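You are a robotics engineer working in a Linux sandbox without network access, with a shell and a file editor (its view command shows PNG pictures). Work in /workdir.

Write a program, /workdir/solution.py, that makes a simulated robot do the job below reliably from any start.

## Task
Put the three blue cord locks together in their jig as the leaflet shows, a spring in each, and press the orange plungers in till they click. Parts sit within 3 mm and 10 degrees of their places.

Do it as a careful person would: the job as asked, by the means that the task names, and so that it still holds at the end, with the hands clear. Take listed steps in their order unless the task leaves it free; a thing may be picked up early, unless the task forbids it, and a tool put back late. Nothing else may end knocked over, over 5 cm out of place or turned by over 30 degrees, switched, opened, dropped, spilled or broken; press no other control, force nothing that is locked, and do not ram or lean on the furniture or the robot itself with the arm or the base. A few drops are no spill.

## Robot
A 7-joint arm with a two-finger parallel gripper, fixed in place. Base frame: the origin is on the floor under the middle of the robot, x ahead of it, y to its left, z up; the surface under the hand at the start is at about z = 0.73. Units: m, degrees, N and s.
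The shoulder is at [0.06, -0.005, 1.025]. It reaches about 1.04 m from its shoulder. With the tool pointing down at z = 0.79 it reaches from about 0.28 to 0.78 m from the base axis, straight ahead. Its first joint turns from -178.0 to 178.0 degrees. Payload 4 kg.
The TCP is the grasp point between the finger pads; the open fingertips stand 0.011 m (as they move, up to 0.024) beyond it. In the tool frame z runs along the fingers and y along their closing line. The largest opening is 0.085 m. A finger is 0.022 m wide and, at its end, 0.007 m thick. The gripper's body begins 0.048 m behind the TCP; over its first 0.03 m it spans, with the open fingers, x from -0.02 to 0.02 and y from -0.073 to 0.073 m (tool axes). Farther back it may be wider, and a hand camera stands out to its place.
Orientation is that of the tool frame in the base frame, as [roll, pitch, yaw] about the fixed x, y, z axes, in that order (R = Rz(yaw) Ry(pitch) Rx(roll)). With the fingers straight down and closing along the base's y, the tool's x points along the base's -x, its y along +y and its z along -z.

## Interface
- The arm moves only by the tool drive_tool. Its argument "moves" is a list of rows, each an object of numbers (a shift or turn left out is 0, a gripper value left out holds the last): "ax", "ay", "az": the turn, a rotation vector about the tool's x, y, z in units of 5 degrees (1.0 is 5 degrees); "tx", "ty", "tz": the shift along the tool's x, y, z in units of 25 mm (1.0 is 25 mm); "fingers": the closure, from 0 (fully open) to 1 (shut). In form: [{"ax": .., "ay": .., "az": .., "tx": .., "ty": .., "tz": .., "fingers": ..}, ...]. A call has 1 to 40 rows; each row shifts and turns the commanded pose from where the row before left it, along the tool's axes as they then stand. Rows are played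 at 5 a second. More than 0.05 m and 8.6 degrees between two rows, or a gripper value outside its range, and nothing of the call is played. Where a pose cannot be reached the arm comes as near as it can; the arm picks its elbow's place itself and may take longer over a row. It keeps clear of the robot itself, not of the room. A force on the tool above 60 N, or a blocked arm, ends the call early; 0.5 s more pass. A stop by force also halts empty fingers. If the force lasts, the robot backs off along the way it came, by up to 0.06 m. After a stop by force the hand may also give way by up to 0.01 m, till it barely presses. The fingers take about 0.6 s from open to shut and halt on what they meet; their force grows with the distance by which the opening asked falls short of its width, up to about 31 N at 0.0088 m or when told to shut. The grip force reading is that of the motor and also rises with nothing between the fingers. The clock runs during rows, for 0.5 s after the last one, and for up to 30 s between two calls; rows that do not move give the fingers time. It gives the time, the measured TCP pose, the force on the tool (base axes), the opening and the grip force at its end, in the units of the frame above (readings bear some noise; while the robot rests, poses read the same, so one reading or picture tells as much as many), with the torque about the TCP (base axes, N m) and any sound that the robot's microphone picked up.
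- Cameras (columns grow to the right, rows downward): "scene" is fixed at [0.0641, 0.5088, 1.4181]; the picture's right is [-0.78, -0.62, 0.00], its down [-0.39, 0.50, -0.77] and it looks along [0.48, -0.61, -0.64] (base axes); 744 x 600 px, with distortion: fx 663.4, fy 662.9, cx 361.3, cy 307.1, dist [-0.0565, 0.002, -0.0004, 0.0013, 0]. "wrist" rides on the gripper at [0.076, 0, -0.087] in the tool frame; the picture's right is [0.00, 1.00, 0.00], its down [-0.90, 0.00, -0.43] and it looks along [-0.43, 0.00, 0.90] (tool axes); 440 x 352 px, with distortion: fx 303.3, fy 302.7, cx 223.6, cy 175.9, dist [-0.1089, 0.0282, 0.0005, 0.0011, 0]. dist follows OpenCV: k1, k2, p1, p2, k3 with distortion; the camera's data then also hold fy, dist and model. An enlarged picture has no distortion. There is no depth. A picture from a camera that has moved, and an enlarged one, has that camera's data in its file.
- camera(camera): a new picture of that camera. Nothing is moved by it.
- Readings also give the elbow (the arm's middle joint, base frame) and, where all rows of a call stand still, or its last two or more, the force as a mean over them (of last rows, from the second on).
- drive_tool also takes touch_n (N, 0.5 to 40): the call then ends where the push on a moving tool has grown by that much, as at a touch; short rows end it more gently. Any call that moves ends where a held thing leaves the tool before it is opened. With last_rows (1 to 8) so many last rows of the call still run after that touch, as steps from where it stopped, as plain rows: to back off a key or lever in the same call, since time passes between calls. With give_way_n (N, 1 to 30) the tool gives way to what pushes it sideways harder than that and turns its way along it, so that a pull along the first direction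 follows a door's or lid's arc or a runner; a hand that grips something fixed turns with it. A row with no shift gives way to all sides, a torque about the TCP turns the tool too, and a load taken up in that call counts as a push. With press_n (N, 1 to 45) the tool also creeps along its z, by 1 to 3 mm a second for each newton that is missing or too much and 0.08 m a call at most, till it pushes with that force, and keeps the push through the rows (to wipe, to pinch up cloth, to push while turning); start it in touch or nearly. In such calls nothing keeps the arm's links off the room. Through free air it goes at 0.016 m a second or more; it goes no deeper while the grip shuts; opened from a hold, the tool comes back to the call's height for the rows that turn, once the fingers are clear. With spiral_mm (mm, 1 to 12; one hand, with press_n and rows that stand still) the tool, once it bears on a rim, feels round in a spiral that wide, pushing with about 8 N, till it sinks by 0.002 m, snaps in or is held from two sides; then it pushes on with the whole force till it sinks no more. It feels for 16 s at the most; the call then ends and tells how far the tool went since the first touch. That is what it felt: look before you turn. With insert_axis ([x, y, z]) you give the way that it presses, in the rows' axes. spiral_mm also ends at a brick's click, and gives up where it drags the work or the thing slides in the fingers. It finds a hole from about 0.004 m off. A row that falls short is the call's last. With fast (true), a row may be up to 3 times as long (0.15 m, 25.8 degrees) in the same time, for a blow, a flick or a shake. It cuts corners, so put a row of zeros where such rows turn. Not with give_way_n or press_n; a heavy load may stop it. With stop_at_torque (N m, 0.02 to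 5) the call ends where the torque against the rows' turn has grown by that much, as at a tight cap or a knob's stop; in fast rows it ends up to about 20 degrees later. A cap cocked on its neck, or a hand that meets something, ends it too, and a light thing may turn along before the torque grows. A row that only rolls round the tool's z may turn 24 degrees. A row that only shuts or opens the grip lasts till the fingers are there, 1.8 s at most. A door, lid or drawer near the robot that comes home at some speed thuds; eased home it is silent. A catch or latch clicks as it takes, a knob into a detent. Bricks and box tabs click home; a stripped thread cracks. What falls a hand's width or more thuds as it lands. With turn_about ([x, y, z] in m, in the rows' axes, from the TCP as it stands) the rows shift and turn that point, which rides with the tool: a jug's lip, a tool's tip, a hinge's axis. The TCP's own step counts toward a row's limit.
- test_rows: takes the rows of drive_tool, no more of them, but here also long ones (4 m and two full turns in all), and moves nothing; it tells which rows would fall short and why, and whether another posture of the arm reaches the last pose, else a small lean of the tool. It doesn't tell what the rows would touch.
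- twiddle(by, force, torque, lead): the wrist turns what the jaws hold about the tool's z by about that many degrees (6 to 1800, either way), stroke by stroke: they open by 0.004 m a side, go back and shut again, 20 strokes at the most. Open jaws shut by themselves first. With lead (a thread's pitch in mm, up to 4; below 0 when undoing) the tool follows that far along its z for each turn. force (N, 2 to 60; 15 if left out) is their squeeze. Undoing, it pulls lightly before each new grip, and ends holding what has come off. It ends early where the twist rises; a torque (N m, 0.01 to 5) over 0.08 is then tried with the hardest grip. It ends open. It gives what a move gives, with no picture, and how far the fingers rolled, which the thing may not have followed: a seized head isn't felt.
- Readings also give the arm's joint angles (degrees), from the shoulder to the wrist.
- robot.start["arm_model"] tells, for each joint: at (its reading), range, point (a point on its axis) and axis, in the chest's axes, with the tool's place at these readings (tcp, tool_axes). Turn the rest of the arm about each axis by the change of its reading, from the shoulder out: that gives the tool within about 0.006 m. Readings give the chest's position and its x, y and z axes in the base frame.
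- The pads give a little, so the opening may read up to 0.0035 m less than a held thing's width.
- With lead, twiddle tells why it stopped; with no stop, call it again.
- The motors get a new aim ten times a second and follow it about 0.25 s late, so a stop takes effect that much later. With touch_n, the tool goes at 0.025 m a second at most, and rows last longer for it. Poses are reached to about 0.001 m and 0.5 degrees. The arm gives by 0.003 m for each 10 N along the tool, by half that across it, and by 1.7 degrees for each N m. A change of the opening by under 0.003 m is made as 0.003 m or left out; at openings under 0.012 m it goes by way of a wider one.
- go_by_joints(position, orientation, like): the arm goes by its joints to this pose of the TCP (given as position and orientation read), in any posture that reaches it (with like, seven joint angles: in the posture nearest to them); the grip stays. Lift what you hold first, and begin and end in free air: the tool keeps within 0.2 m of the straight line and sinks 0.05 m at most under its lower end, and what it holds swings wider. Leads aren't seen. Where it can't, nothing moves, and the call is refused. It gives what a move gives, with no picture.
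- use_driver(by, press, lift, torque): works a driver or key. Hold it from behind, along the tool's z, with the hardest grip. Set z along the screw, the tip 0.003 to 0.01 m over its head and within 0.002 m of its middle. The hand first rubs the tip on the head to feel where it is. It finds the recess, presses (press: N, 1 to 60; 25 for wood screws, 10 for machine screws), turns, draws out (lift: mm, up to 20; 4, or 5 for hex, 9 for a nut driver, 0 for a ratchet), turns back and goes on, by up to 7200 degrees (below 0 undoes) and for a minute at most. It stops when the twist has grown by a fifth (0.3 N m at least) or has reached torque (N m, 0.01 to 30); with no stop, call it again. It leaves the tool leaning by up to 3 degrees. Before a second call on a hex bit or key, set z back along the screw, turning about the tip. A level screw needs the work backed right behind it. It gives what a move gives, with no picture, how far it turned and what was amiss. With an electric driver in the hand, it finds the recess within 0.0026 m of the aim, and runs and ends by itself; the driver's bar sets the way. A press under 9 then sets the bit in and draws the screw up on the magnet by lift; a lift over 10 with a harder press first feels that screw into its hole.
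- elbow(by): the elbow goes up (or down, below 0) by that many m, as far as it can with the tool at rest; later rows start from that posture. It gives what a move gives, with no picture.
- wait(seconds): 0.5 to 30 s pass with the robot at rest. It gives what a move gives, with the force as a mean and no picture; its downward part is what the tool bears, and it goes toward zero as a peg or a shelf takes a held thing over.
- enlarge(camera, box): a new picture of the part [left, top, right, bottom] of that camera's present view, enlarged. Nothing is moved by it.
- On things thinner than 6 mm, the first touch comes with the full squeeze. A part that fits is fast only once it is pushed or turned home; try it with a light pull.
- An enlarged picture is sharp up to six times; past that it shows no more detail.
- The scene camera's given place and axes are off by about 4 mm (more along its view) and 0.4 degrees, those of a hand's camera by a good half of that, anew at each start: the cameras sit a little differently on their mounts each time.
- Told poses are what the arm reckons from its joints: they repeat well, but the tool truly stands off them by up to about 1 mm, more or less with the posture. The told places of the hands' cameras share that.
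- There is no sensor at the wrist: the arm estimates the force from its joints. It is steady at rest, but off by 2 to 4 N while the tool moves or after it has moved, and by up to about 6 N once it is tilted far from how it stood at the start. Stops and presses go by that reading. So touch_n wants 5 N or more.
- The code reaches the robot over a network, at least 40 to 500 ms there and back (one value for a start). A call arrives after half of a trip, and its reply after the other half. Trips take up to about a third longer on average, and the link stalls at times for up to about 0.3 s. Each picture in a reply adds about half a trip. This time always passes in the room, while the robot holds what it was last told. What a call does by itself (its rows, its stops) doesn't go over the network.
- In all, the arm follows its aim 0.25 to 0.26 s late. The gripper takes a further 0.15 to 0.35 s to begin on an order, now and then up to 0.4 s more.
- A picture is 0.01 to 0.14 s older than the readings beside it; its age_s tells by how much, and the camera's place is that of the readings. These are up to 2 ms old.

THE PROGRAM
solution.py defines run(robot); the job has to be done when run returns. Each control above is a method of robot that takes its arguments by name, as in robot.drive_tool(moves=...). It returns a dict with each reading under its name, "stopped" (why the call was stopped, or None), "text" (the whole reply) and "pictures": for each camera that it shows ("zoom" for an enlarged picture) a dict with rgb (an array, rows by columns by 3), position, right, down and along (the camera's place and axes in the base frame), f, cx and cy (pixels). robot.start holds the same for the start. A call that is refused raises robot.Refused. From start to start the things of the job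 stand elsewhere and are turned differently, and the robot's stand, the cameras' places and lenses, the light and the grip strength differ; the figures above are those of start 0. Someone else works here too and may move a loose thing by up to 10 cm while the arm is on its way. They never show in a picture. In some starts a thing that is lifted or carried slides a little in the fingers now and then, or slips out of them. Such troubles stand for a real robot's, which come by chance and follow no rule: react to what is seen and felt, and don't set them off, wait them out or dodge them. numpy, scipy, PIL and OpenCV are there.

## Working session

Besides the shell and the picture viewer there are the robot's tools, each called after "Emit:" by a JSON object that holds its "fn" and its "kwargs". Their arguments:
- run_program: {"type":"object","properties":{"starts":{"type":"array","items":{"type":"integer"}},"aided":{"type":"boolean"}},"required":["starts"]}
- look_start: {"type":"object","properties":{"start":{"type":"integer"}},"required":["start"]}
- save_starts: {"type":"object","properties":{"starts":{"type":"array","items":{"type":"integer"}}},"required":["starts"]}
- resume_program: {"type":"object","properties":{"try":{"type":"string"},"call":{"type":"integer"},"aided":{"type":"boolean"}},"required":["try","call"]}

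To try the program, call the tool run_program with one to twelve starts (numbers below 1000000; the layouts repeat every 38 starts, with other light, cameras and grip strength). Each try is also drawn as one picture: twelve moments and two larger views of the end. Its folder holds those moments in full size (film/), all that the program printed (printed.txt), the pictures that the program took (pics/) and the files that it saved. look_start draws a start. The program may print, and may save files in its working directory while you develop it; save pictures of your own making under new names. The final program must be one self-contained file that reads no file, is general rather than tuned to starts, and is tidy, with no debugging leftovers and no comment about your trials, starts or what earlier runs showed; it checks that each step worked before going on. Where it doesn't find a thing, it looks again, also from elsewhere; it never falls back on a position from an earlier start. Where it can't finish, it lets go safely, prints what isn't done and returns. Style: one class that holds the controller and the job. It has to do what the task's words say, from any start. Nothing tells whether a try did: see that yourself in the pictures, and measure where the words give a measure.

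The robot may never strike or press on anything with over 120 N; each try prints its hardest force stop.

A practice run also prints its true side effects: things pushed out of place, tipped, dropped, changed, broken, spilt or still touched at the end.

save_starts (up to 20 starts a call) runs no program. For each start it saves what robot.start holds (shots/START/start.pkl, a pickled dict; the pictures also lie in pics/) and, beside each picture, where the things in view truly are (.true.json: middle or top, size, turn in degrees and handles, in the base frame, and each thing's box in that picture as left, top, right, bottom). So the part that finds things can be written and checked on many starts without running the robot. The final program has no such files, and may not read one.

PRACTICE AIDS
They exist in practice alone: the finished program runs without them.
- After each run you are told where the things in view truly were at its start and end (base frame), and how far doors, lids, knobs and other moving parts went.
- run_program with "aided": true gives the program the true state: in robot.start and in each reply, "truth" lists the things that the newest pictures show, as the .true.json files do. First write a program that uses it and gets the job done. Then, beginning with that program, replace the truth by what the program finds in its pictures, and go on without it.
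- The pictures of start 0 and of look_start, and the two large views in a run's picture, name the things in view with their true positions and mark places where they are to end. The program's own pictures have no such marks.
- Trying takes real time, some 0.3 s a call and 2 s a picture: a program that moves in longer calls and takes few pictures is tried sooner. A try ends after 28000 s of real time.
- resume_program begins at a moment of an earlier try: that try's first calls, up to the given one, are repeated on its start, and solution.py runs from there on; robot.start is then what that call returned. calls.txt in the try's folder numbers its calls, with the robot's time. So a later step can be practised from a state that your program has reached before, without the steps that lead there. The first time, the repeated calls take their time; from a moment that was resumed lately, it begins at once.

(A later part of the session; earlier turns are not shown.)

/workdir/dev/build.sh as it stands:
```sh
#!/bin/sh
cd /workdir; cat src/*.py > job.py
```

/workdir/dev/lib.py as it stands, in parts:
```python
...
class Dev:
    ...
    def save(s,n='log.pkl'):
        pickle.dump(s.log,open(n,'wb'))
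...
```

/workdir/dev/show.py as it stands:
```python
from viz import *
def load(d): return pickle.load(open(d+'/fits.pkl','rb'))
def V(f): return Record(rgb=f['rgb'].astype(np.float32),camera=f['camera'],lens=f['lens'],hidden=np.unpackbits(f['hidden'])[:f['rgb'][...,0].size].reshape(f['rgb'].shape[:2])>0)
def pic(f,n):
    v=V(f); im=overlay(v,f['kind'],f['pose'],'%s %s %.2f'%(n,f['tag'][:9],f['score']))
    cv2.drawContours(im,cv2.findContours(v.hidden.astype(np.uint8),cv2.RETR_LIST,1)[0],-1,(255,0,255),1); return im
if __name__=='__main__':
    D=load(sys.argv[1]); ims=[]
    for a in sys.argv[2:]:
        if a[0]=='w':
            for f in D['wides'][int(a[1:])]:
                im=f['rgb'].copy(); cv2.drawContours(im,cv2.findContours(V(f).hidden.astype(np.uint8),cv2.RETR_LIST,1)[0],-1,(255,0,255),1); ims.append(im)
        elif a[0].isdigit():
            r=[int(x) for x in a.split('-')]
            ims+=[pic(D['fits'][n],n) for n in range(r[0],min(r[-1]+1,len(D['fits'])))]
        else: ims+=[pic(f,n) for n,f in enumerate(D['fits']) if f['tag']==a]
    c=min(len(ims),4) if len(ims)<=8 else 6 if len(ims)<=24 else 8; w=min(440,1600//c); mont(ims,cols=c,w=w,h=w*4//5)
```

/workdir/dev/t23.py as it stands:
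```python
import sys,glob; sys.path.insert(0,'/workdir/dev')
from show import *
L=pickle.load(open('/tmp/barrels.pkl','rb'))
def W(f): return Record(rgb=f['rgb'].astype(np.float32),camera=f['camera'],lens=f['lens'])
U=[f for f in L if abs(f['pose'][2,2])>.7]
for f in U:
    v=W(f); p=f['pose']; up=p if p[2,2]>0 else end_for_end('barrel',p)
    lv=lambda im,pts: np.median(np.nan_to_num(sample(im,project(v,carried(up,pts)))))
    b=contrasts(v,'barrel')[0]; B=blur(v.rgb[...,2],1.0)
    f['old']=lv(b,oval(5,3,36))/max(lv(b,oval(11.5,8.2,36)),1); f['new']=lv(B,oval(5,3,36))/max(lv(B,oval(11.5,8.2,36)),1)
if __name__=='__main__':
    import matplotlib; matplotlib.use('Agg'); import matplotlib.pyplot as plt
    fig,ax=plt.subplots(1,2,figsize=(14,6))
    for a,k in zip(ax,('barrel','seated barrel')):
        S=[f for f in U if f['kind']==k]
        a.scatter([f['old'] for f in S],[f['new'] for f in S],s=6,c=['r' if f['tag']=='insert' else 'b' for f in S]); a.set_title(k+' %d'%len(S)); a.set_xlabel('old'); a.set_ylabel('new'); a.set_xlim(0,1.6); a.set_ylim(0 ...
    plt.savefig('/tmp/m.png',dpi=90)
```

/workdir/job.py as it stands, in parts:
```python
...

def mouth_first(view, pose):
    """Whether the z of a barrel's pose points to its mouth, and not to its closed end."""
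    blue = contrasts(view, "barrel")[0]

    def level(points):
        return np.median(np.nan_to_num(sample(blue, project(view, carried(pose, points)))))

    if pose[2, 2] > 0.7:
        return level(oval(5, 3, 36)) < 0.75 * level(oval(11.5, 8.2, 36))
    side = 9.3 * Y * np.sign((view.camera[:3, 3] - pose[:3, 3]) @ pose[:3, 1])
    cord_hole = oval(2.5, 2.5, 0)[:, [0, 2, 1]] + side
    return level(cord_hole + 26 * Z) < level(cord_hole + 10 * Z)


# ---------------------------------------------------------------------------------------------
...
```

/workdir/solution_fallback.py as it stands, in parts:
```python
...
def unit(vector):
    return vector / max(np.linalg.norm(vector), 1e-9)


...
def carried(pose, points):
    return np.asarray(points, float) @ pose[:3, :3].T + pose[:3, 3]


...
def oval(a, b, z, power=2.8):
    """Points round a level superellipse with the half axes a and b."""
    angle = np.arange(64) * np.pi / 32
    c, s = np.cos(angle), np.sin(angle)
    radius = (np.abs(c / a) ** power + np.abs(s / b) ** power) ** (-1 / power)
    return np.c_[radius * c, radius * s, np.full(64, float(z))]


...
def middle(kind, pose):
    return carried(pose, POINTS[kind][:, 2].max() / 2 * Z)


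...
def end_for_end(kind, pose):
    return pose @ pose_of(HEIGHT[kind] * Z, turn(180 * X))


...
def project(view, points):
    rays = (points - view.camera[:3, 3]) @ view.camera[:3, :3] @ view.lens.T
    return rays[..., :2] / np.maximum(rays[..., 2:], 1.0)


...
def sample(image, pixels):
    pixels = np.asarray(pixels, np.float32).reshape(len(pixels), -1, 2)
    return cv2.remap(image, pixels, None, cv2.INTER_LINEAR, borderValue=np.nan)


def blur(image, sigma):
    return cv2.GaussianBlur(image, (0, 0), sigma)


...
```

```bash
cd /workdir && python3 - <<'E'
s=open('dev/t23.py').read().split("if __name__")[0]
s+='''
def sheet(S,key,out='/tmp/m.png',W=130,cols=12):
    rows=(len(S)+cols-1)//cols; im=np.zeros((rows*(W+24),cols*W,3),np.uint8)
    for i,f in enumerate(S):
        r=f['rgb']; k=W/max(r.shape[:2]); r=cv2.resize(r,None,fx=k,fy=k)[:W,:W]; y,x=(i//cols)*(W+24),(i%cols)*W
        im[y+24:y+24+r.shape[0],x:x+r.shape[1]]=r
        cv2.putText(im,key(f),(x,y+10),0,.36,(255,255,0)); cv2.putText(im,f['name'].replace('_start',' '),(x,y+21),0,.33,(200,200,200))
    cv2.imwrite(out,im[...,::-1])
if __name__=='__main__':
    bins=np.arange(0,1.65,.1)
    print(bins.round(1))
    for k in('barrel','seated barrel'):
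        for q in('old','new'): print(k,q,np.histogram(np.clip([f[q] for f in U if f['kind']==k],0,1.59),bins)[0])
    S=sorted(U,key=lambda f:-f['new'])[:48]+sorted([f for f in U if f['new']<.5],key=lambda f:-f['old'])[:12]
    sheet(S,lambda f:'o%.2f n%.2f %s'%(f['old'],f['new'],f['kind'][0]))
'''
open('dev/t23.py','w').write(s)
E
python3 dev/t23.py
```

```text
[0.  0.1 0.2 0.3 0.4 0.5 0.6 0.7 0.8 0.9 1.  1.1 1.2 1.3 1.4 1.5 1.6]
barrel old [  0   6  25 516 692 164  23   2   1   4  23   0   0   0   0   0]
barrel new [  2 614 356 242 208   7   0   0   0   1  26   0   0   0   0   0]
seated barrel old [  1  24 254 533 261  14   0   0   0   0   0   0   0   0   0   0]
seated barrel new [  4 635  21 266 143   5   7   4   2   0   0   0   0   0   0   0]
```

View /tmp/m.png

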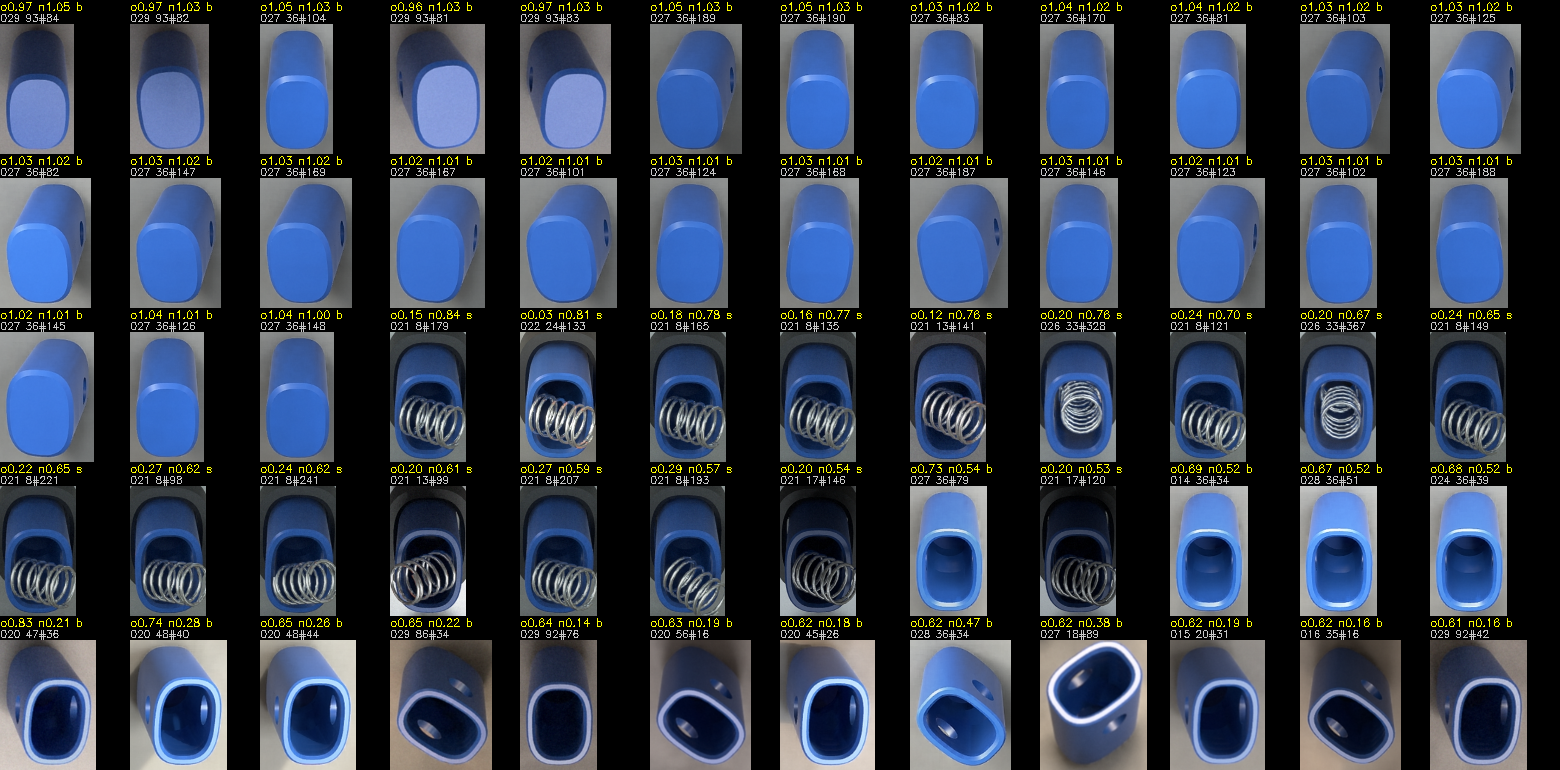

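```bash
cd /workdir && cat > dev/t24.py <<'E'
from t23 import *
def feats(f):
    v=W(f); pose=f['pose']; rgb=blur(v.rgb,1.0)
    col=lambda pts: np.nan_to_num(sample(rgb,project(v,carried(pose,pts)))).reshape(-1,3)
    if abs(pose[2,2])>.7:
        pose=pose if pose[2,2]>0 else end_for_end('barrel',pose)
        f['up']=np.percentile(col(oval(5,3,36))[:,2],20)/np.median(col(oval(11.5,8.2,36))[:,2])
    else:
        sight=unit(v.camera[:3,3]-middle('barrel',pose))@pose[:3,:3]; f['face']=abs(sight[1])
        hole=oval(2.5,2.5,0)[:,[0,2,1]]+9.3*Y*np.sign((v.camera[:3,3]-pose[:3,3])@pose[:3,1])
        a,m,b=(col(hole+z*Z) for z in (26,18,10))
        f['da'],f['db']=np.abs(a-m).mean(),np.abs(b-m).mean()
        w=np.float32([-.5,-.5,1]); f['oa'],f['ob']=np.median(a@w),np.median(b@w)
for f in L: feats(f)
bins=np.arange(0,1.25,.1); print(bins.round(1))
for k in('barrel','seated barrel'): print(k,np.histogram(np.clip([f['up'] for f in U if f['kind']==k],0,1.19),bins)[0])
Ly=[f for f in L if 'face' in f]
F=[f for f in Ly if f['face']>.5]; print(len(Ly),len(F))
for f in Ly: f['r']=abs(f['da']-f['db'])/max(f['da'],f['db']); f['ro']=abs(f['oa']-f['ob'])/max(f['oa'],f['ob'],1); f['dis']=(f['da']>f['db'])!=(f['oa']<f['ob'])
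print('new margin',np.histogram([f['r'] for f in F],bins)[0]); print('old margin',np.histogram([f['ro'] for f in F],bins)[0]); print('disagree',sum(f['dis'] for f in F))
S=[f for f in F if f['dis']][:24]+sorted(F,key=lambda f:f['r'])[:12]+sorted(F,key=lambda f:f['ro'])[:12]
for f in S:
    f['rgb']=f['rgb'].copy(); q=project(W(f),carried(f['pose'],36*Z)); cv2.circle(f['rgb'],tuple(int(x) for x in q),3,(255,0,0),-1)
sheet(S,lambda f:'n%.0f/%.0f o%.0f/%.0f'%(f['da'],f['db'],f['oa'],f['ob']))
E
cd dev && python3 t24.py
```

```text
[0.  0.1 0.2 0.3 0.4 0.5 0.6 0.7 0.8 0.9 1.  1.1 1.2]
barrel [ 19 882 226 263  39   0   0   0   0   4  23   0]
seated barrel [ 96 559  64 345  19   4   0   0   0   0   0   0]
376 283
new margin [  1   1   1   1   4   1   4   6  24 240   0   0]
old margin [ 7  2  2  2  8 49 90 59 59  5  0  0]
disagree 3
```

View /tmp/m.png

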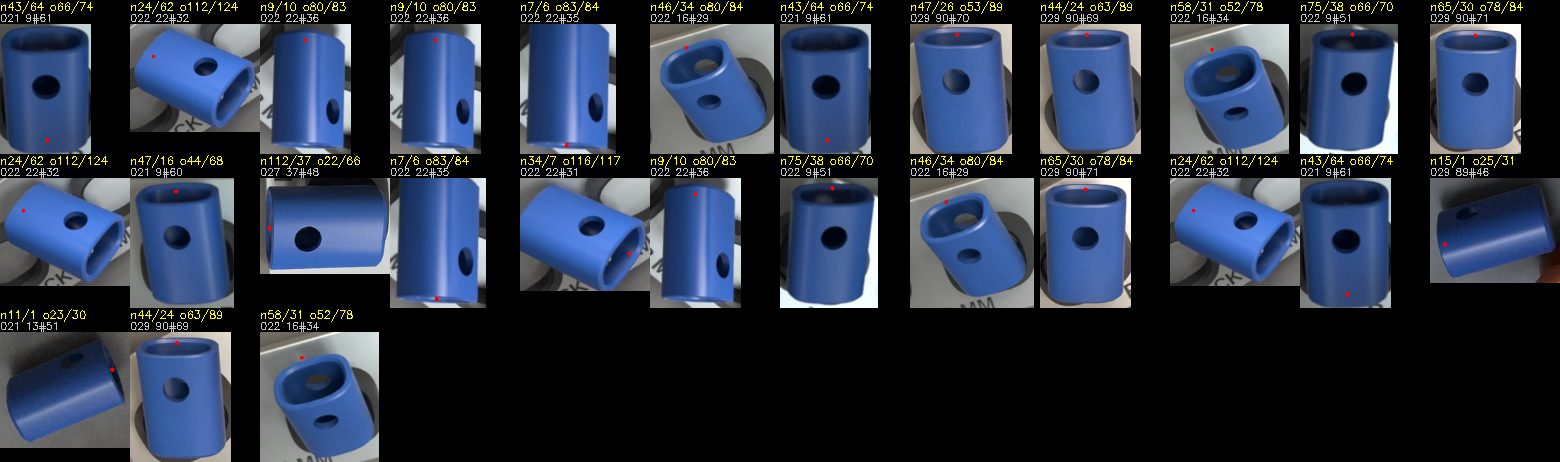

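```bash
cd /workdir && cp solution.py dev/solution_v1.py && python3 - <<'E'
p='src/b_vision.py'; s=open(p).read()
i=s.index('def mouth_first'); j=s.index('    return level(cord_hole + 26 * Z) < level(cord_hole + 10 * Z)\n')+len('    return level(cord_hole + 26 * Z) < level(cord_hole + 10 * Z)\n')
new='''def mouth_first(view, pose):
    """Whether the z of a barrel's pose points to its mouth, and not to its closed end."""
    rgb = blur(view.rgb, 1.0)

    def colours(points):
        return np.nan_to_num(sample(rgb, project(view, carried(pose, points))))[:, 0]

    if pose[2, 2] > 0.7:  # the mouth is darker inside than on its rim
        return np.percentile(colours(oval(5, 3, 36))[:, 2], 20) < 0.75 * np.median(colours(oval(11.5, 8.2, 36))[:, 2])
    # The cord hole, which is nearer to the mouth, breaks the even colour along the side.
    side = 9.3 * Y * np.sign((view.camera[:3, 3] - pose[:3, 3]) @ pose[:3, 1])
    low, plain, high = (colours(oval(2.5, 2.5, 0)[:, [0, 2, 1]] + side + z * Z) for z in (10, 18, 26))
    return np.abs(high - plain).mean() > np.abs(low - plain).mean()
'''
open(p,'w').write(s[:i]+new+s[j:])
E
sh dev/build.sh; diff solution.py job.py; awk 'length>120' job.py | wc -l; python3 /tmp/a.py | cut -c1-40
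cat > dev/t25.py <<'E'
import sys,glob,os
from PIL import Image, ImageDraw
run=sys.argv[1]; lo,hi=(int(x) for x in sys.argv[2:4])
sel=[f for f in sorted(glob.glob(f'/workdir/runs/{run}/pics/*_zoom.png')) if lo<=int(os.path.basename(f)[:3])<=hi]
W,H,cols=110,88,15; rows=(len(sel)+cols-1)//cols
im=Image.new('RGB',(cols*W,rows*H)); d=ImageDraw.Draw(im)
for i,f in enumerate(sel):
    p=Image.open(f).convert('RGB'); p.thumbnail((W,H)); im.paste(p,((i%cols)*W,(i//cols)*H)); d.text(((i%cols)*W+2,(i//cols)*H+2),os.path.basename(f)[:3],fill=(255,255,0))
im.save(sys.argv[4])
E
python3 dev/t25.py 035_start400 45 999 /tmp/m1.png; python3 dev/t25.py 035_start403 45 999 /tmp/m2.png
```

```text
485c485
<     blue = contrasts(view, "barrel")[0]
---
>     rgb = blur(view.rgb, 1.0)
487,488c487,488
<     def level(points):
<         return np.median(np.nan_to_num(sample(blue, project(view, carried(pose, points)))))
---
>     def colours(points):
>         return np.nan_to_num(sample(rgb, project(view, carried(pose, points))))[:, 0]
490,491c490,492
<     if pose[2, 2] > 0.7:
<         return level(oval(5, 3, 36)) < 0.75 * level(oval(11.5, 8.2, 36))
---
>     if pose[2, 2] > 0.7:  # the mouth is darker inside than on its rim
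>         return np.percentile(colours(oval(5, 3, 36))[:, 2], 20) < 0.75 * np.median(colours(oval(11.5, 8.2, 36))[:, 2])
>     # The cord hole, which is nearer to the mouth, breaks the even colour along the side.
493,494c494,495
<     cord_hole = oval(2.5, 2.5, 0)[:, [0, 2, 1]] + side
<     return level(cord_hole + 26 * Z) < level(cord_hole + 10 * Z)
---
>     low, plain, high = (colours(oval(2.5, 2.5, 0)[:, [0, 2, 1]] + side + z * Z) for z in (10, 18, 26))
>     return np.abs(high - plain).mean() > np.abs(low - plain).mean()
0
110 0.89 [603.5 168.4 730. ] 1.0 blue in
112 0.85 [603.9 168.9 730. ] 1.0 blue in
116 0.89 [603.5 168.6 730. ] 1.0 blue in
118 0.87 [603.8 168.7 729.9] 1.0 blue in
121 0.89 [603.9 168.4 730. ] 1.0 blue in
123 0.86 [603.6 169.  729.9] 1.0 blue in
177 0.76 [617.1  58.5 766. ] -1.0 blue i
179 0.71 [618.   58.8 765.9] -1.0 blue i
246 0.88 [617.1  59.2 730. ] 1.0 blue in
248 0.85 [617.6  59.5 730. ] 1.0 blue in
```

View /tmp/m1.png

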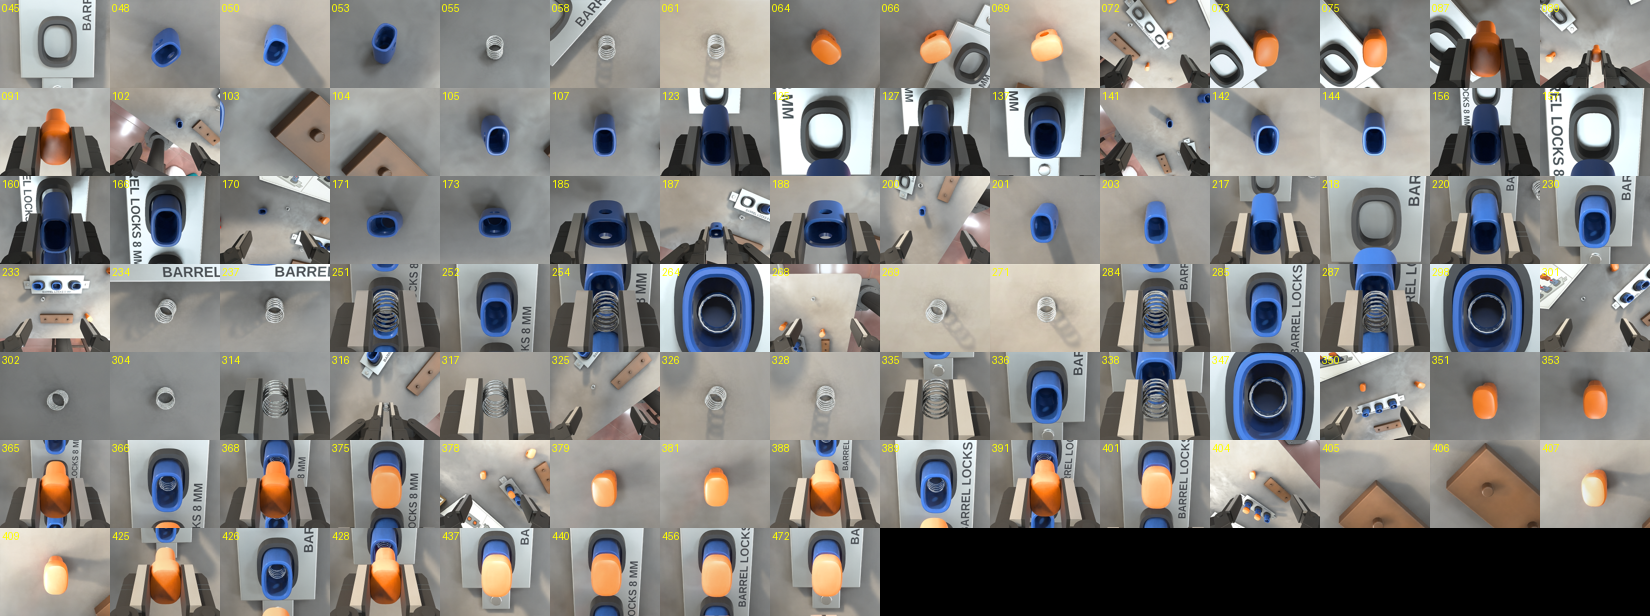

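View /tmp/m2.png

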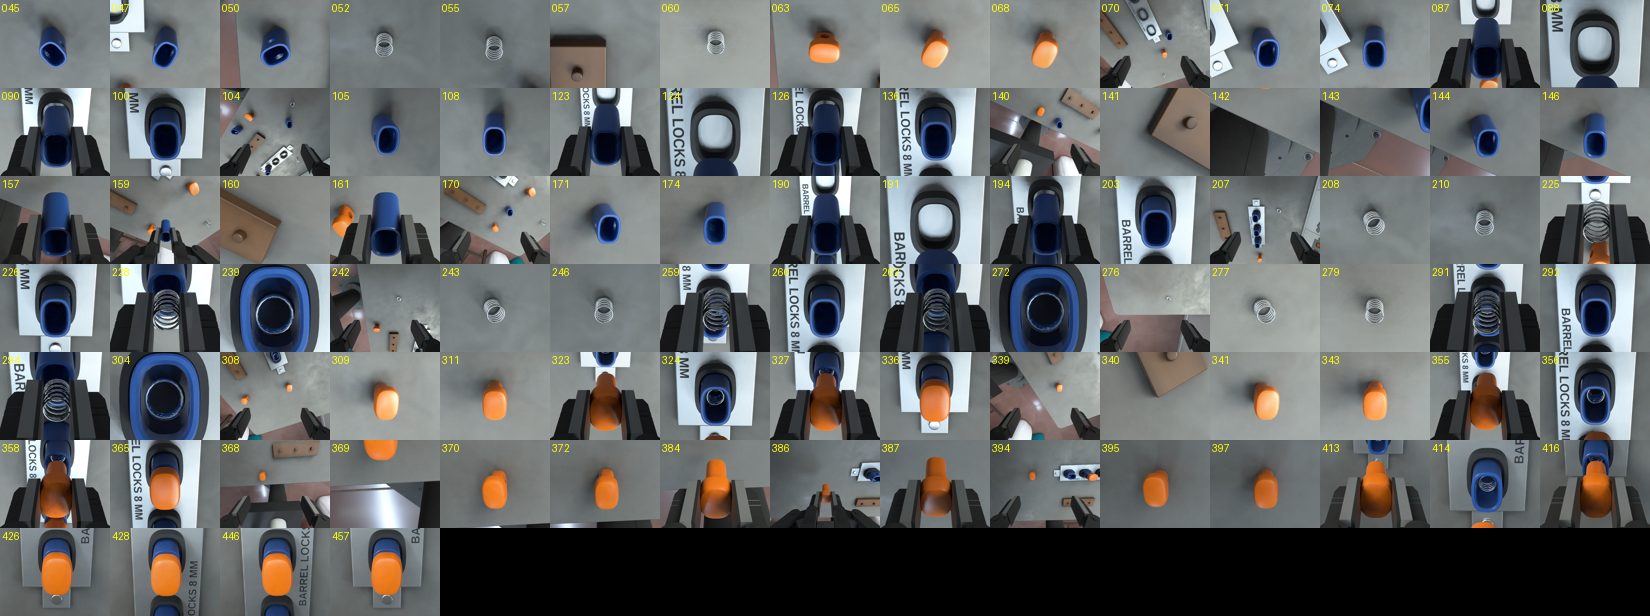

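```bash
cd /workdir && cp job.py solution.py && python3 -c "import solution" && md5sum solution.py
```

```text
8cc20af20fe3c4a21371b0b8430692d9  solution.py
```

Emit:
{"fn": "run_program", "kwargs": {"starts": [412], "aided": false}}

```text
start 412: the program ran to its end; ended at 657 s after 478 calls; force stops 0; side effects: none; picture: runs/037_start412/film.png
truly, at the start (base frame, m): lock barrel middle [0.604, 0.17, 0.748], turned 105.0 degrees; barrel spring middle [0.583, -0.113, 0.736], turned 81.0 degrees; lock barrel middle [0.669, 0.121, 0.748], turned 59.0 degrees; barrel spring middle [0.777, -0.131, 0.738], turned 66.0 degrees; lock barrel middle [0.826, 0.139, 0.748], turned 84.0 degrees; barrel spring middle [0.696, 0.034, 0.738], turned 146.0 degrees; barrel plunger middle [0.66, -0.242, 0.746], turned 125.0 degrees; barrel plunger middle [0.817, -0.063, 0.746], turned 164.0 degrees; barrel plunger middle [0.55, 0.02, 0.746], turned -59.0 degrees; black buckle clip middle [0.611, 0.474, 0.736], turned -102.0 degrees; red buckle socket middle [0.733, 0.398, 0.736], turned -82.0 degrees; yellow buckle clip middle [0.706, 0.481, 0.736], turned -80.0 degrees
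truly, at the end (base frame, m): lock barrel middle [0.758, -0.02, 0.756], turned 90.0 degrees; lock barrel middle [0.758, -0.075, 0.756], turned 90.0 degrees; lock barrel middle [0.758, 0.035, 0.756], turned 90.0 degrees; barrel plunger middle [0.758, -0.02, 0.773], turned 90.0 degrees; barrel plunger middle [0.758, 0.035, 0.773], turned 89.0 degrees; barrel plunger middle [0.758, -0.075, 0.773], turned -90.0 degrees; peg block middle [0.625, -0.117, 0.739], turned -104.0 degrees; barrel lock leaflet middle [1.015, 0.054, 0.863], turned -86.0 degrees; red buckle socket middle [0.733, 0.398, 0.736], turned -82.0 degrees; box of d rings middle [1.068, -0.232, 0.83], turned -87.0 degrees; box of cord ends middle [1.068, -0.232, 0.79], turned -92.0 degrees; box of barrels middle [1.068, -0.232, 0.75], turned -90.0 degrees
All three cord locks are together.
```

Emit:
{"fn": "run_program", "kwargs": {"starts": [7600,7603,7607,7610,7613,7616,7619,7623,7626,7629,7632,7637], "aided": false}}

```text
start 7600: the program ran to its end; ended at 599 s after 385 calls; force stops 0; side effects: none; picture: runs/038_start7600/film.png
truly, at the start (base frame, m): lock barrel middle [0.506, -0.167, 0.748], turned -35.0 degrees; barrel spring middle [0.414, 0.177, 0.738], turned -148.0 degrees; lock barrel middle [0.558, -0.113, 0.748], turned -114.0 degrees; barrel spring middle [0.612, -0.134, 0.738], turned 106.0 degrees; lock barrel middle [0.436, 0.082, 0.748], turned -65.0 degrees; barrel spring middle [0.676, 0.129, 0.738], turned 3.0 degrees; barrel plunger middle [0.444, -0.184, 0.746], turned -6.0 degrees; barrel plunger middle [0.685, -0.096, 0.746], turned 70.0 degrees; barrel plunger middle [0.58, -0.192, 0.746], turned 39.0 degrees; peg block middle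 [0.478, -0.02, 0.739], turned -90.0 degrees; red buckle socket middle [0.583, 0.398, 0.736], turned -82.0 degrees; black buckle clip middle [0.461, 0.474, 0.736], turned -102.0 degrees; yellow buckle clip middle [0.556, 0.481, 0.736], turned -80.0 degrees; barrel lock leaflet middle [0.832, 0.048, 0.863], turned -93.0 degrees
truly, at the end (base frame, m): lock barrel middle [0.608, -0.02, 0.756], turned -90.0 degrees; lock barrel middle [0.608, -0.076, 0.756], turned -90.0 degrees; lock barrel middle [0.608, 0.035, 0.756], turned -91.0 degrees; barrel plunger middle [0.608, 0.035, 0.773], turned -90.0 degrees; barrel plunger middle [0.608, -0.076, 0.773], turned 90.0 degrees; barrel plunger middle [0.608, -0.02, 0.773], turned 89.0 degrees; peg block middle [0.478, -0.02, 0.739], turned -90.0 degrees; barrel lock leaflet middle [0.832, 0.048, 0.863], turned -93.0 degrees; red buckle socket middle [0.583, 0.398, 0.736], turned -82.0 degrees; box of d rings middle [0.918, -0.232, 0.83], turned -87.0 degrees; box of cord ends middle [0.918, -0.232, 0.79], turned -92.0 degrees; box of barrels middle [0.918, -0.232, 0.75], turned -90.0 degrees
Setback: the spring left the fingers
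All three cord locks are together.

start 7603: the program ran to its end; ended at 516 s after 346 calls; force stops 0; side effects: none; picture: runs/038_start7603/film.png
truly, at the start (base frame, m): lock barrel middle [0.752, 0.035, 0.748], turned -52.0 degrees; barrel spring middle [0.487, -0.125, 0.738], turned 151.0 degrees; lock barrel middle [0.714, 0.26, 0.748], turned -50.0 degrees; barrel spring middle [0.696, 0.158, 0.738], turned -158.0 degrees; lock barrel middle [0.646, 0.234, 0.748], turned -179.0 degrees; barrel spring middle [0.601, 0.318, 0.738], turned -16.0 degrees; barrel plunger middle [0.609, -0.161, 0.746], turned 124.0 degrees; barrel plunger middle [0.741, 0.189, 0.746], turned 162.0 degrees; barrel plunger middle [0.601, 0.008, 0.746], turned 51.0 degrees; peg block middle [0.528, 0.08, 0.739], turned -90.0 degrees
truly, at the end (base frame, m): lock barrel middle [0.658, 0.024, 0.756], turned -90.0 degrees; lock barrel middle [0.658, 0.135, 0.756], turned -90.0 degrees; lock barrel middle [0.658, 0.081, 0.756], turned -89.0 degrees; barrel plunger middle [0.658, 0.135, 0.773], turned 90.0 degrees; barrel plunger middle [0.658, 0.081, 0.773], turned 92.0 degrees; barrel plunger middle [0.658, 0.024, 0.773], turned 91.0 degrees; peg block middle [0.528, 0.08, 0.739], turned -90.0 degrees; barrel lock leaflet middle [0.92, 0.175, 0.863], turned -92.0 degrees; red buckle socket middle [0.633, 0.498, 0.736], turned -82.0 degrees; box of d rings middle [0.968, -0.132, 0.83], turned -87.0 degrees; box of cord ends middle [0.968, -0.132, 0.79], turned -92.0 degrees; box of barrels middle [0.968, -0.132, 0.75], turned -90.0 degrees
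All three cord locks are together.

start 7607: the program ran to its end; ended at 504 s after 380 calls; force stops 0; side effects: none; picture: runs/038_start7607/film.png
truly, at the start (base frame, m): lock barrel middle [0.589, 0.036, 0.748], turned 44.0 degrees; barrel spring middle [0.502, -0.152, 0.738], turned -176.0 degrees; lock barrel middle [0.454, -0.022, 0.748], turned 125.0 degrees; barrel spring middle [0.7, -0.175, 0.738], turned -35.0 degrees; lock barrel middle [0.572, 0.168, 0.748], turned 107.0 degrees; barrel spring middle [0.706, -0.109, 0.738], turned -18.0 degrees; barrel plunger middle [0.711, 0.02, 0.746], turned 65.0 degrees; barrel plunger middle [0.718, -0.038, 0.746], turned 131.0 degrees; barrel plunger middle [0.463, -0.124, 0.746], turned 124.0 degrees; black buckle clip middle [0.511, 0.474, 0.736], turned -102.0 degrees; red buckle socket middle [0.633, 0.398, 0.736], turned -82.0 degrees; yellow buckle clip middle [0.606, 0.481, 0.736], turned -80.0 degrees; yellow cord toggle middle [0.503, 0.585, 0.747], turned -40.0 degrees; peg block middle [0.528, -0.02, 0.739], turned -90.0 degrees; green buckle socket middle [0.723, 0.482, 0.736], turned -96.0 degrees
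truly, at the end (base frame, m): lock barrel middle [0.658, -0.076, 0.756], turned 89.0 degrees; lock barrel middle [0.658, -0.021, 0.756], turned 89.0 degrees; lock barrel middle [0.658, 0.035, 0.756], turned 89.0 degrees; barrel plunger middle [0.658, -0.021, 0.773], turned 90.0 degrees; barrel plunger middle [0.658, -0.076, 0.773], turned 90.0 degrees; barrel plunger middle [0.658, 0.035, 0.773], turned 89.0 degrees; peg block middle [0.528, -0.02, 0.739], turned -90.0 degrees; barrel lock leaflet middle [0.901, 0.064, 0.863], turned -83.0 degrees; red buckle socket middle [0.633, 0.398, 0.736], turned -82.0 degrees; box of d rings middle [0.968, -0.232, 0.83], turned -87.0 degrees; box of cord ends middle [0.968, -0.232, 0.79], turned -92.0 degrees; box of barrels middle [0.968, -0.232, 0.75], turned -90.0 degrees
Setback: a barrel is not where it was
All three cord locks are together.

start 7610: the program ran to its end; ended at 640 s after 429 calls; force stops 0; side effects: none; picture: runs/038_start7610/film.png
truly, at the start (base frame, m): lock barrel middle [0.791, -0.03, 0.748], turned 23.0 degrees; barrel spring middle [0.487, 0.133, 0.738], turned 114.0 degrees; lock barrel middle [0.543, -0.133, 0.748], turned 137.0 degrees; barrel spring middle [0.662, -0.143, 0.736], turned -5.0 degrees; lock barrel middle [0.446, -0.087, 0.748], turned 8.0 degrees; barrel spring middle [0.627, -0.218, 0.738], turned 174.0 degrees; barrel plunger middle [0.717, -0.254, 0.746], turned 50.0 degrees; barrel plunger middle [0.74, -0.056, 0.746], turned 51.0 degrees; barrel plunger middle [0.449, -0.157, 0.746], turned -95.0 degrees; red buckle socket middle [0.633, 0.398, 0.736], turned -82.0 degrees; black buckle clip middle [0.511, 0.474, 0.736], turned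 -102.0 degrees; yellow buckle clip middle [0.606, 0.481, 0.736], turned -80.0 degrees; peg block middle [0.528, -0.02, 0.739], turned -90.0 degrees; yellow cord toggle middle [0.503, 0.585, 0.747], turned -40.0 degrees; green buckle socket middle [0.723, 0.482, 0.736], turned -96.0 degrees
truly, at the end (base frame, m): lock barrel middle [0.659, 0.035, 0.756], turned 90.0 degrees; lock barrel middle [0.658, -0.075, 0.756], turned 89.0 degrees; lock barrel middle [0.658, -0.02, 0.756], turned 90.0 degrees; barrel plunger middle [0.658, -0.02, 0.773], turned 91.0 degrees; barrel plunger middle [0.658, -0.075, 0.773], turned 92.0 degrees; barrel plunger middle [0.659, 0.035, 0.773], turned -90.0 degrees; peg block middle [0.528, -0.02, 0.739], turned -90.0 degrees; barrel lock leaflet middle [0.927, 0.051, 0.863], turned -90.0 degrees; red buckle socket middle [0.633, 0.398, 0.736], turned -82.0 degrees; box of d rings middle [0.968, -0.232, 0.83], turned -87.0 degrees; box of cord ends middle [0.968, -0.232, 0.79], turned -92.0 degrees; box of barrels middle [0.968, -0.232, 0.75], turned -90.0 degrees
All three cord locks are together.

start 7613: the program ran to its end; ended at 674 s after 485 calls; force stops 0; side effects: none; picture: runs/038_start7613/film.png
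truly, at the start (base frame, m): lock barrel middle [0.462, 0.27, 0.748], turned 137.0 degrees; barrel spring middle [0.413, 0.249, 0.738], turned 36.0 degrees; lock barrel middle [0.685, 0.017, 0.748], turned -54.0 degrees; barrel spring middle [0.642, -0.12, 0.738], turned -164.0 degrees; lock barrel middle [0.413, 0.116, 0.748], turned 97.0 degrees; barrel spring middle [0.45, 0.02, 0.738], turned 34.0 degrees; barrel plunger middle [0.571, -0.009, 0.746], turned -35.0 degrees; barrel plunger middle [0.677, 0.126, 0.746], turned -167.0 degrees; barrel plunger middle [0.57, 0.101, 0.746], turned 30.0 degrees; peg block middle [0.478, 0.13, 0.739], turned -90.0 degrees
truly, at the end (base frame, m): lock barrel middle [0.608, 0.185, 0.756], turned 89.0 degrees; lock barrel middle [0.608, 0.075, 0.756], turned -91.0 degrees; lock barrel middle [0.608, 0.13, 0.756], turned 90.0 degrees; barrel plunger middle [0.608, 0.185, 0.773], turned -92.0 degrees; barrel plunger middle [0.608, 0.13, 0.773], turned -90.0 degrees; barrel plunger middle [0.608, 0.075, 0.773], turned 89.0 degrees; peg block middle [0.478, 0.13, 0.739], turned -90.0 degrees; barrel lock leaflet middle [0.869, 0.188, 0.863], turned -91.0 degrees; red buckle socket middle [0.583, 0.548, 0.736], turned -82.0 degrees; box of d rings middle [0.918, -0.082, 0.83], turned -87.0 degrees; box of cord ends middle [0.918, -0.082, 0.79], turned -92.0 degrees; box of barrels middle [0.918, -0.082, 0.75], turned -90.0 degrees
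Setback: the spring left the fingers
Setback: a spring is not where it was
All three cord locks are together.

start 7616: the program ran to its end; ended at 612 s after 395 calls; force stops 0; side effects: none; picture: runs/038_start7616/film.png
truly, at the start (base frame, m): lock barrel middle [0.743, 0.032, 0.748], turned -154.0 degrees; barrel spring middle [0.574, -0.036, 0.738], turned -7.0 degrees; lock barrel middle [0.73, 0.116, 0.748], turned -104.0 degrees; barrel spring middle [0.621, -0.128, 0.738], turned -42.0 degrees; lock barrel middle [0.721, 0.294, 0.748], turned 85.0 degrees; barrel spring middle [0.693, 0.117, 0.738], turned 41.0 degrees; barrel plunger middle [0.631, 0.214, 0.746], turned -171.0 degrees; barrel plunger middle [0.696, -0.134, 0.746], turned 138.0 degrees; barrel plunger middle [0.785, -0.016, 0.746], turned 177.0 degrees; black buckle clip middle [0.511, 0.524, 0.736], turned -102.0 degrees; red buckle socket middle [0.633, 0.448, 0.736], turned -82.0 degrees; yellow buckle clip middle [0.606, 0.531, 0.736], turned -80.0 degrees; peg block middle [0.528, 0.03, 0.739], turned -90.0 degrees; yellow cord toggle middle [0.503, 0.635, 0.747], turned -40.0 degrees; green buckle socket middle [0.723, 0.532, 0.736], turned -96.0 degrees
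truly, at the end (base frame, m): lock barrel middle [0.658, -0.025, 0.756], turned -89.0 degrees; lock barrel middle [0.658, 0.03, 0.756], turned -90.0 degrees; lock barrel middle [0.658, 0.085, 0.756], turned 90.0 degrees; barrel plunger middle [0.658, 0.085, 0.773], turned -91.0 degrees; barrel plunger middle [0.658, 0.03, 0.773], turned 91.0 degrees; barrel plunger middle [0.658, -0.025, 0.773], turned 92.0 degrees; peg block middle [0.528, 0.03, 0.739], turned -90.0 degrees; barrel lock leaflet middle [0.926, 0.114, 0.863], turned -92.0 degrees; red buckle socket middle [0.633, 0.448, 0.736], turned -82.0 degrees; box of d rings middle [0.968, -0.182, 0.83], turned -87.0 degrees; box of cord ends middle [0.968, -0.182, 0.79], turned -92.0 degrees; box of barrels middle [0.968, -0.182, 0.75], turned -90.0 degrees
All three cord locks are together.

start 7619: the program ran to its end; ended at 579 s after 399 calls; force stops 0; side effects: none; picture: runs/038_start7619/film.png
truly, at the start (base frame, m): lock barrel middle [0.624, 0.306, 0.748], turned 69.0 degrees; barrel spring middle [0.356, 0.118, 0.738], turned 150.0 degrees; lock barrel middle [0.369, 0.286, 0.748], turned 14.0 degrees; barrel spring middle [0.652, -0.024, 0.738], turned 41.0 degrees; lock barrel middle [0.376, -0.075, 0.748], turned 169.0 degrees; barrel spring middle [0.5, -0.05, 0.738], turned 62.0 degrees; barrel plunger middle [0.516, 0.198, 0.746], turned -156.0 degrees; barrel plunger middle [0.643, 0.088, 0.746], turned -165.0 degrees; barrel plunger middle [0.578, 0.227, 0.746], turned 6.0 degrees; peg block middle [0.428, 0.08, 0.739], turned -90.0 degrees; barrel lock leaflet middle [0.783, 0.142, 0.863], turned -93.0 degrees
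truly, at the end (base frame, m): lock barrel middle [0.558, 0.025, 0.756], turned 90.0 degrees; lock barrel middle [0.558, 0.135, 0.756], turned 89.0 degrees; lock barrel middle [0.558, 0.08, 0.756], turned 90.0 degrees; barrel plunger middle [0.558, 0.08, 0.773], turned -91.0 degrees; barrel plunger middle [0.558, 0.025, 0.773], turned -89.0 degrees; barrel plunger middle [0.558, 0.135, 0.773], turned 87.0 degrees; peg block middle [0.428, 0.08, 0.739], turned -90.0 degrees; barrel lock leaflet middle [0.783, 0.142, 0.863], turned -93.0 degrees; red buckle socket middle [0.533, 0.498, 0.736], turned -82.0 degrees
All three cord locks are together.

start 7623: the program ran to its end; ended at 734 s after 448 calls; force stops 0; side effects: none; picture: runs/038_start7623/film.png
truly, at the start (base frame, m): lock barrel middle [0.347, -0.035, 0.748], turned -152.0 degrees; barrel spring middle [0.635, -0.001, 0.738], turned -105.0 degrees; lock barrel middle [0.469, 0.104, 0.748], turned 130.0 degrees; barrel spring middle [0.514, -0.352, 0.738], turned -10.0 degrees; lock barrel middle [0.605, -0.165, 0.748], turned 64.0 degrees; barrel spring middle [0.437, 0.153, 0.738], turned -94.0 degrees; barrel plunger middle [0.397, -0.207, 0.746], turned 61.0 degrees; barrel plunger middle [0.356, 0.036, 0.746], turned -3.0 degrees; barrel plunger middle [0.562, -0.226, 0.746], turned -115.0 degrees; peg block middle [0.428, -0.07, 0.739], turned -90.0 degrees; red buckle socket middle [0.533, 0.348, 0.736], turned -82.0 degrees
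truly, at the end (base frame, m): lock barrel middle [0.558, -0.015, 0.756], turned -90.0 degrees; lock barrel middle [0.558, -0.07, 0.756], turned 90.0 degrees; lock barrel middle [0.558, -0.125, 0.756], turned 89.0 degrees; barrel plunger middle [0.558, -0.07, 0.773], turned 91.0 degrees; barrel plunger middle [0.558, -0.015, 0.773], turned -90.0 degrees; barrel plunger middle [0.558, -0.125, 0.773], turned -88.0 degrees; peg block middle [0.428, -0.07, 0.739], turned -90.0 degrees; barrel lock leaflet middle [0.834, -0.003, 0.863], turned -91.0 degrees; red buckle socket middle [0.533, 0.348, 0.736], turned -82.0 degrees; box of d rings middle [0.868, -0.282, 0.83], turned -87.0 degrees; box of cord ends middle [0.868, -0.282, 0.79], turned -92.0 degrees; box of barrels middle [0.868, -0.282, 0.75], turned -90.0 degrees
All three cord locks are together.

start 7626: the program ran to its end; ended at 551 s after 393 calls; force stops 0; side effects: none; picture: runs/038_start7626/film.png
truly, at the start (base frame, m): lock barrel middle [0.601, -0.095, 0.748], turned 21.0 degrees; barrel spring middle [0.736, -0.042, 0.738], turned -165.0 degrees; lock barrel middle [0.468, 0.11, 0.748], turned -52.0 degrees; barrel spring middle [0.612, 0.03, 0.738], turned 84.0 degrees; lock barrel middle [0.534, -0.182, 0.748], turned -149.0 degrees; barrel spring middle [0.518, 0.096, 0.738], turned 103.0 degrees; barrel plunger middle [0.598, -0.245, 0.746], turned 179.0 degrees; barrel plunger middle [0.71, -0.124, 0.746], turned 11.0 degrees; barrel plunger middle [0.768, -0.227, 0.746], turned 61.0 degrees; peg block middle [0.528, -0.07, 0.739], turned -90.0 degrees; red buckle socket middle [0.633, 0.348, 0.736], turned -82.0 degrees; barrel lock leaflet middle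 [0.916, 0.032, 0.863], turned -88.0 degrees; black buckle clip middle [0.511, 0.424, 0.736], turned -102.0 degrees; yellow buckle clip middle [0.606, 0.431, 0.736], turned -80.0 degrees
truly, at the end (base frame, m): lock barrel middle [0.658, -0.124, 0.756], turned 91.0 degrees; lock barrel middle [0.658, -0.015, 0.756], turned -90.0 degrees; lock barrel middle [0.658, -0.07, 0.756], turned -90.0 degrees; barrel plunger middle [0.658, -0.07, 0.773], turned 92.0 degrees; barrel plunger middle [0.658, -0.124, 0.773], turned 91.0 degrees; barrel plunger middle [0.658, -0.015, 0.773], turned 89.0 degrees; peg block middle [0.528, -0.07, 0.739], turned -90.0 degrees; barrel lock leaflet middle [0.916, 0.032, 0.863], turned -88.0 degrees; red buckle socket middle [0.633, 0.348, 0.736], turned -82.0 degrees; box of d rings middle [0.968, -0.282, 0.83], turned -87.0 degrees; box of cord ends middle [0.968, -0.282, 0.79], turned -92.0 degrees; box of barrels middle [0.968, -0.282, 0.75], turned -90.0 degrees
All three cord locks are together.

start 7629: the program ran to its end; ended at 517 s after 400 calls; force stops 0; side effects: none; picture: runs/038_start7629/film.png
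truly, at the start (base frame, m): lock barrel middle [0.699, 0.091, 0.748], turned -46.0 degrees; barrel spring middle [0.605, 0.005, 0.746], turned 106.0 degrees; lock barrel middle [0.575, 0.325, 0.748], turned -119.0 degrees; barrel spring middle [0.556, -0.041, 0.738], turned -62.0 degrees; lock barrel middle [0.668, -0.006, 0.748], turned -69.0 degrees; barrel spring middle [0.509, -0.209, 0.738], turned -18.0 degrees; barrel plunger middle [0.598, -0.147, 0.746], turned -93.0 degrees; barrel plunger middle [0.46, -0.086, 0.746], turned -88.0 degrees; barrel plunger middle [0.664, -0.132, 0.746], turned -121.0 degrees; peg block middle [0.478, 0.03, 0.739], turned -90.0 degrees; barrel lock leaflet middle [0.843, 0.114, 0.863], turned -86.0 degrees; box of d rings middle [0.918, -0.182, 0.83], turned -87.0 degrees
truly, at the end (base frame, m): lock barrel middle [0.608, 0.03, 0.756], turned -90.0 degrees; lock barrel middle [0.608, 0.085, 0.756], turned -90.0 degrees; lock barrel middle [0.608, -0.025, 0.756], turned -91.0 degrees; barrel plunger middle [0.608, 0.03, 0.773], turned -88.0 degrees; barrel plunger middle [0.608, 0.085, 0.773], turned -91.0 degrees; barrel plunger middle [0.608, -0.025, 0.773], turned -93.0 degrees; peg block middle [0.478, 0.03, 0.739], turned -90.0 degrees; barrel lock leaflet middle [0.843, 0.114, 0.863], turned -86.0 degrees; red buckle socket middle [0.583, 0.448, 0.736], turned -82.0 degrees; box of d rings middle [0.918, -0.182, 0.83], turned -87.0 degrees; box of cord ends middle [0.918, -0.182, 0.79], turned -92.0 degrees; box of barrels middle [0.918, -0.182, 0.75], turned -90.0 degrees
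All three cord locks are together.

start 7632: the program ran to its end; ended at 735 s after 479 calls; force stops 0; side effects: none; picture: runs/038_start7632/film.png
truly, at the start (base frame, m): lock barrel middle [0.604, 0.17, 0.748], turned 105.0 degrees; barrel spring middle [0.583, -0.113, 0.736], turned 81.0 degrees; lock barrel middle [0.669, 0.121, 0.748], turned 59.0 degrees; barrel spring middle [0.777, -0.131, 0.738], turned 66.0 degrees; lock barrel middle [0.826, 0.139, 0.748], turned 84.0 degrees; barrel spring middle [0.696, 0.034, 0.738], turned 146.0 degrees; barrel plunger middle [0.66, -0.242, 0.746], turned 125.0 degrees; barrel plunger middle [0.817, -0.063, 0.746], turned 164.0 degrees; barrel plunger middle [0.55, 0.02, 0.746], turned -59.0 degrees; peg block middle [0.625, -0.117, 0.739], turned -104.0 degrees
truly, at the end (base frame, m): lock barrel middle [0.758, -0.02, 0.756], turned 90.0 degrees; lock barrel middle [0.758, -0.075, 0.756], turned 90.0 degrees; lock barrel middle [0.758, 0.035, 0.756], turned 90.0 degrees; barrel plunger middle [0.758, -0.02, 0.773], turned 91.0 degrees; barrel plunger middle [0.758, 0.035, 0.773], turned 92.0 degrees; barrel plunger middle [0.758, -0.075, 0.773], turned -91.0 degrees; peg block middle [0.625, -0.117, 0.739], turned -104.0 degrees; barrel lock leaflet middle [1.015, 0.054, 0.863], turned -86.0 degrees; red buckle socket middle [0.733, 0.398, 0.736], turned -82.0 degrees; box of d rings middle [1.068, -0.232, 0.83], turned -87.0 degrees; box of cord ends middle [1.068, -0.232, 0.79], turned -92.0 degrees; box of barrels middle [1.068, -0.232, 0.75], turned -90.0 degrees
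All three cord locks are together.

start 7637: the program ran to its end; ended at 532 s after 340 calls; force stops 0; side effects: none; picture: runs/038_start7637/film.png
truly, at the start (base frame, m): lock barrel middle [0.62, 0.088, 0.748], turned 19.0 degrees; barrel spring middle [0.626, -0.032, 0.738], turned -175.0 degrees; lock barrel middle [0.501, -0.104, 0.748], turned 165.0 degrees; barrel spring middle [0.636, 0.038, 0.738], turned 116.0 degrees; lock barrel middle [0.526, 0.086, 0.748], turned -63.0 degrees; barrel spring middle [0.657, 0.25, 0.738], turned 89.0 degrees; barrel plunger middle [0.768, -0.001, 0.746], turned 4.0 degrees; barrel plunger middle [0.644, -0.26, 0.746], turned 71.0 degrees; barrel plunger middle [0.574, 0.145, 0.746], turned 53.0 degrees; peg block middle [0.578, -0.02, 0.739], turned -90.0 degrees
truly, at the end (base frame, m): lock barrel middle [0.708, -0.075, 0.756], turned 90.0 degrees; lock barrel middle [0.708, 0.035, 0.756], turned 90.0 degrees; lock barrel middle [0.708, -0.02, 0.756], turned -90.0 degrees; barrel plunger middle [0.708, -0.075, 0.773], turned 90.0 degrees; barrel plunger middle [0.708, 0.035, 0.773], turned 90.0 degrees; barrel plunger middle [0.708, -0.02, 0.773], turned 91.0 degrees; peg block middle [0.578, -0.02, 0.739], turned -90.0 degrees; barrel lock leaflet middle [0.978, 0.083, 0.863], turned -92.0 degrees; red buckle socket middle [0.683, 0.398, 0.736], turned -82.0 degrees; box of d rings middle [1.018, -0.232, 0.83], turned -87.0 degrees; box of cord ends middle [1.018, -0.232, 0.79], turned -92.0 degrees; box of barrels middle [1.018, -0.232, 0.75], turned -90.0 degrees
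All three cord locks are together.
```

```bash
cd /workdir && python3 - <<'E'
import glob,json,os
from PIL import Image, ImageDraw
W,H=130,104
im=Image.new('RGB',(12*W,6*H)); d=ImageDraw.Draw(im)
for c,run in enumerate(sorted(glob.glob('runs/038_*'))):
    sel=[]
    for j in sorted(glob.glob(run+'/pics/*_zoom.json')):
        m=json.load(open(j))
        if m['f']>1900 and m['along'][2]<-0.99: sel.append(j)
    print(run,len(sel))
    for r,j in enumerate(sel[-6:]):
        p=Image.open(j[:-4]+'png').convert('RGB'); p.thumbnail((W,H)); im.paste(p,(c*W,r*H)); d.text((c*W+2,r*H+2),run[-4:]+' '+os.path.basename(j)[:3],fill=(255,255,0))
im.save('/tmp/m1.png')
E
python3 dev/t25.py 038_start7613 200 400 /tmp/m2.png; cmp solution.py runs/038_start7637/solution.py && echo same; grep -nE "open\(|pickle|imwrite|truth|imread" solution.py
```

```text
runs/038_start7600 0
runs/038_start7603 0
runs/038_start7607 0
runs/038_start7610 0
runs/038_start7613 0
runs/038_start7616 0
runs/038_start7619 0
runs/038_start7623 0
runs/038_start7626 0
runs/038_start7629 0
runs/038_start7632 0
runs/038_start7637 0
same
```

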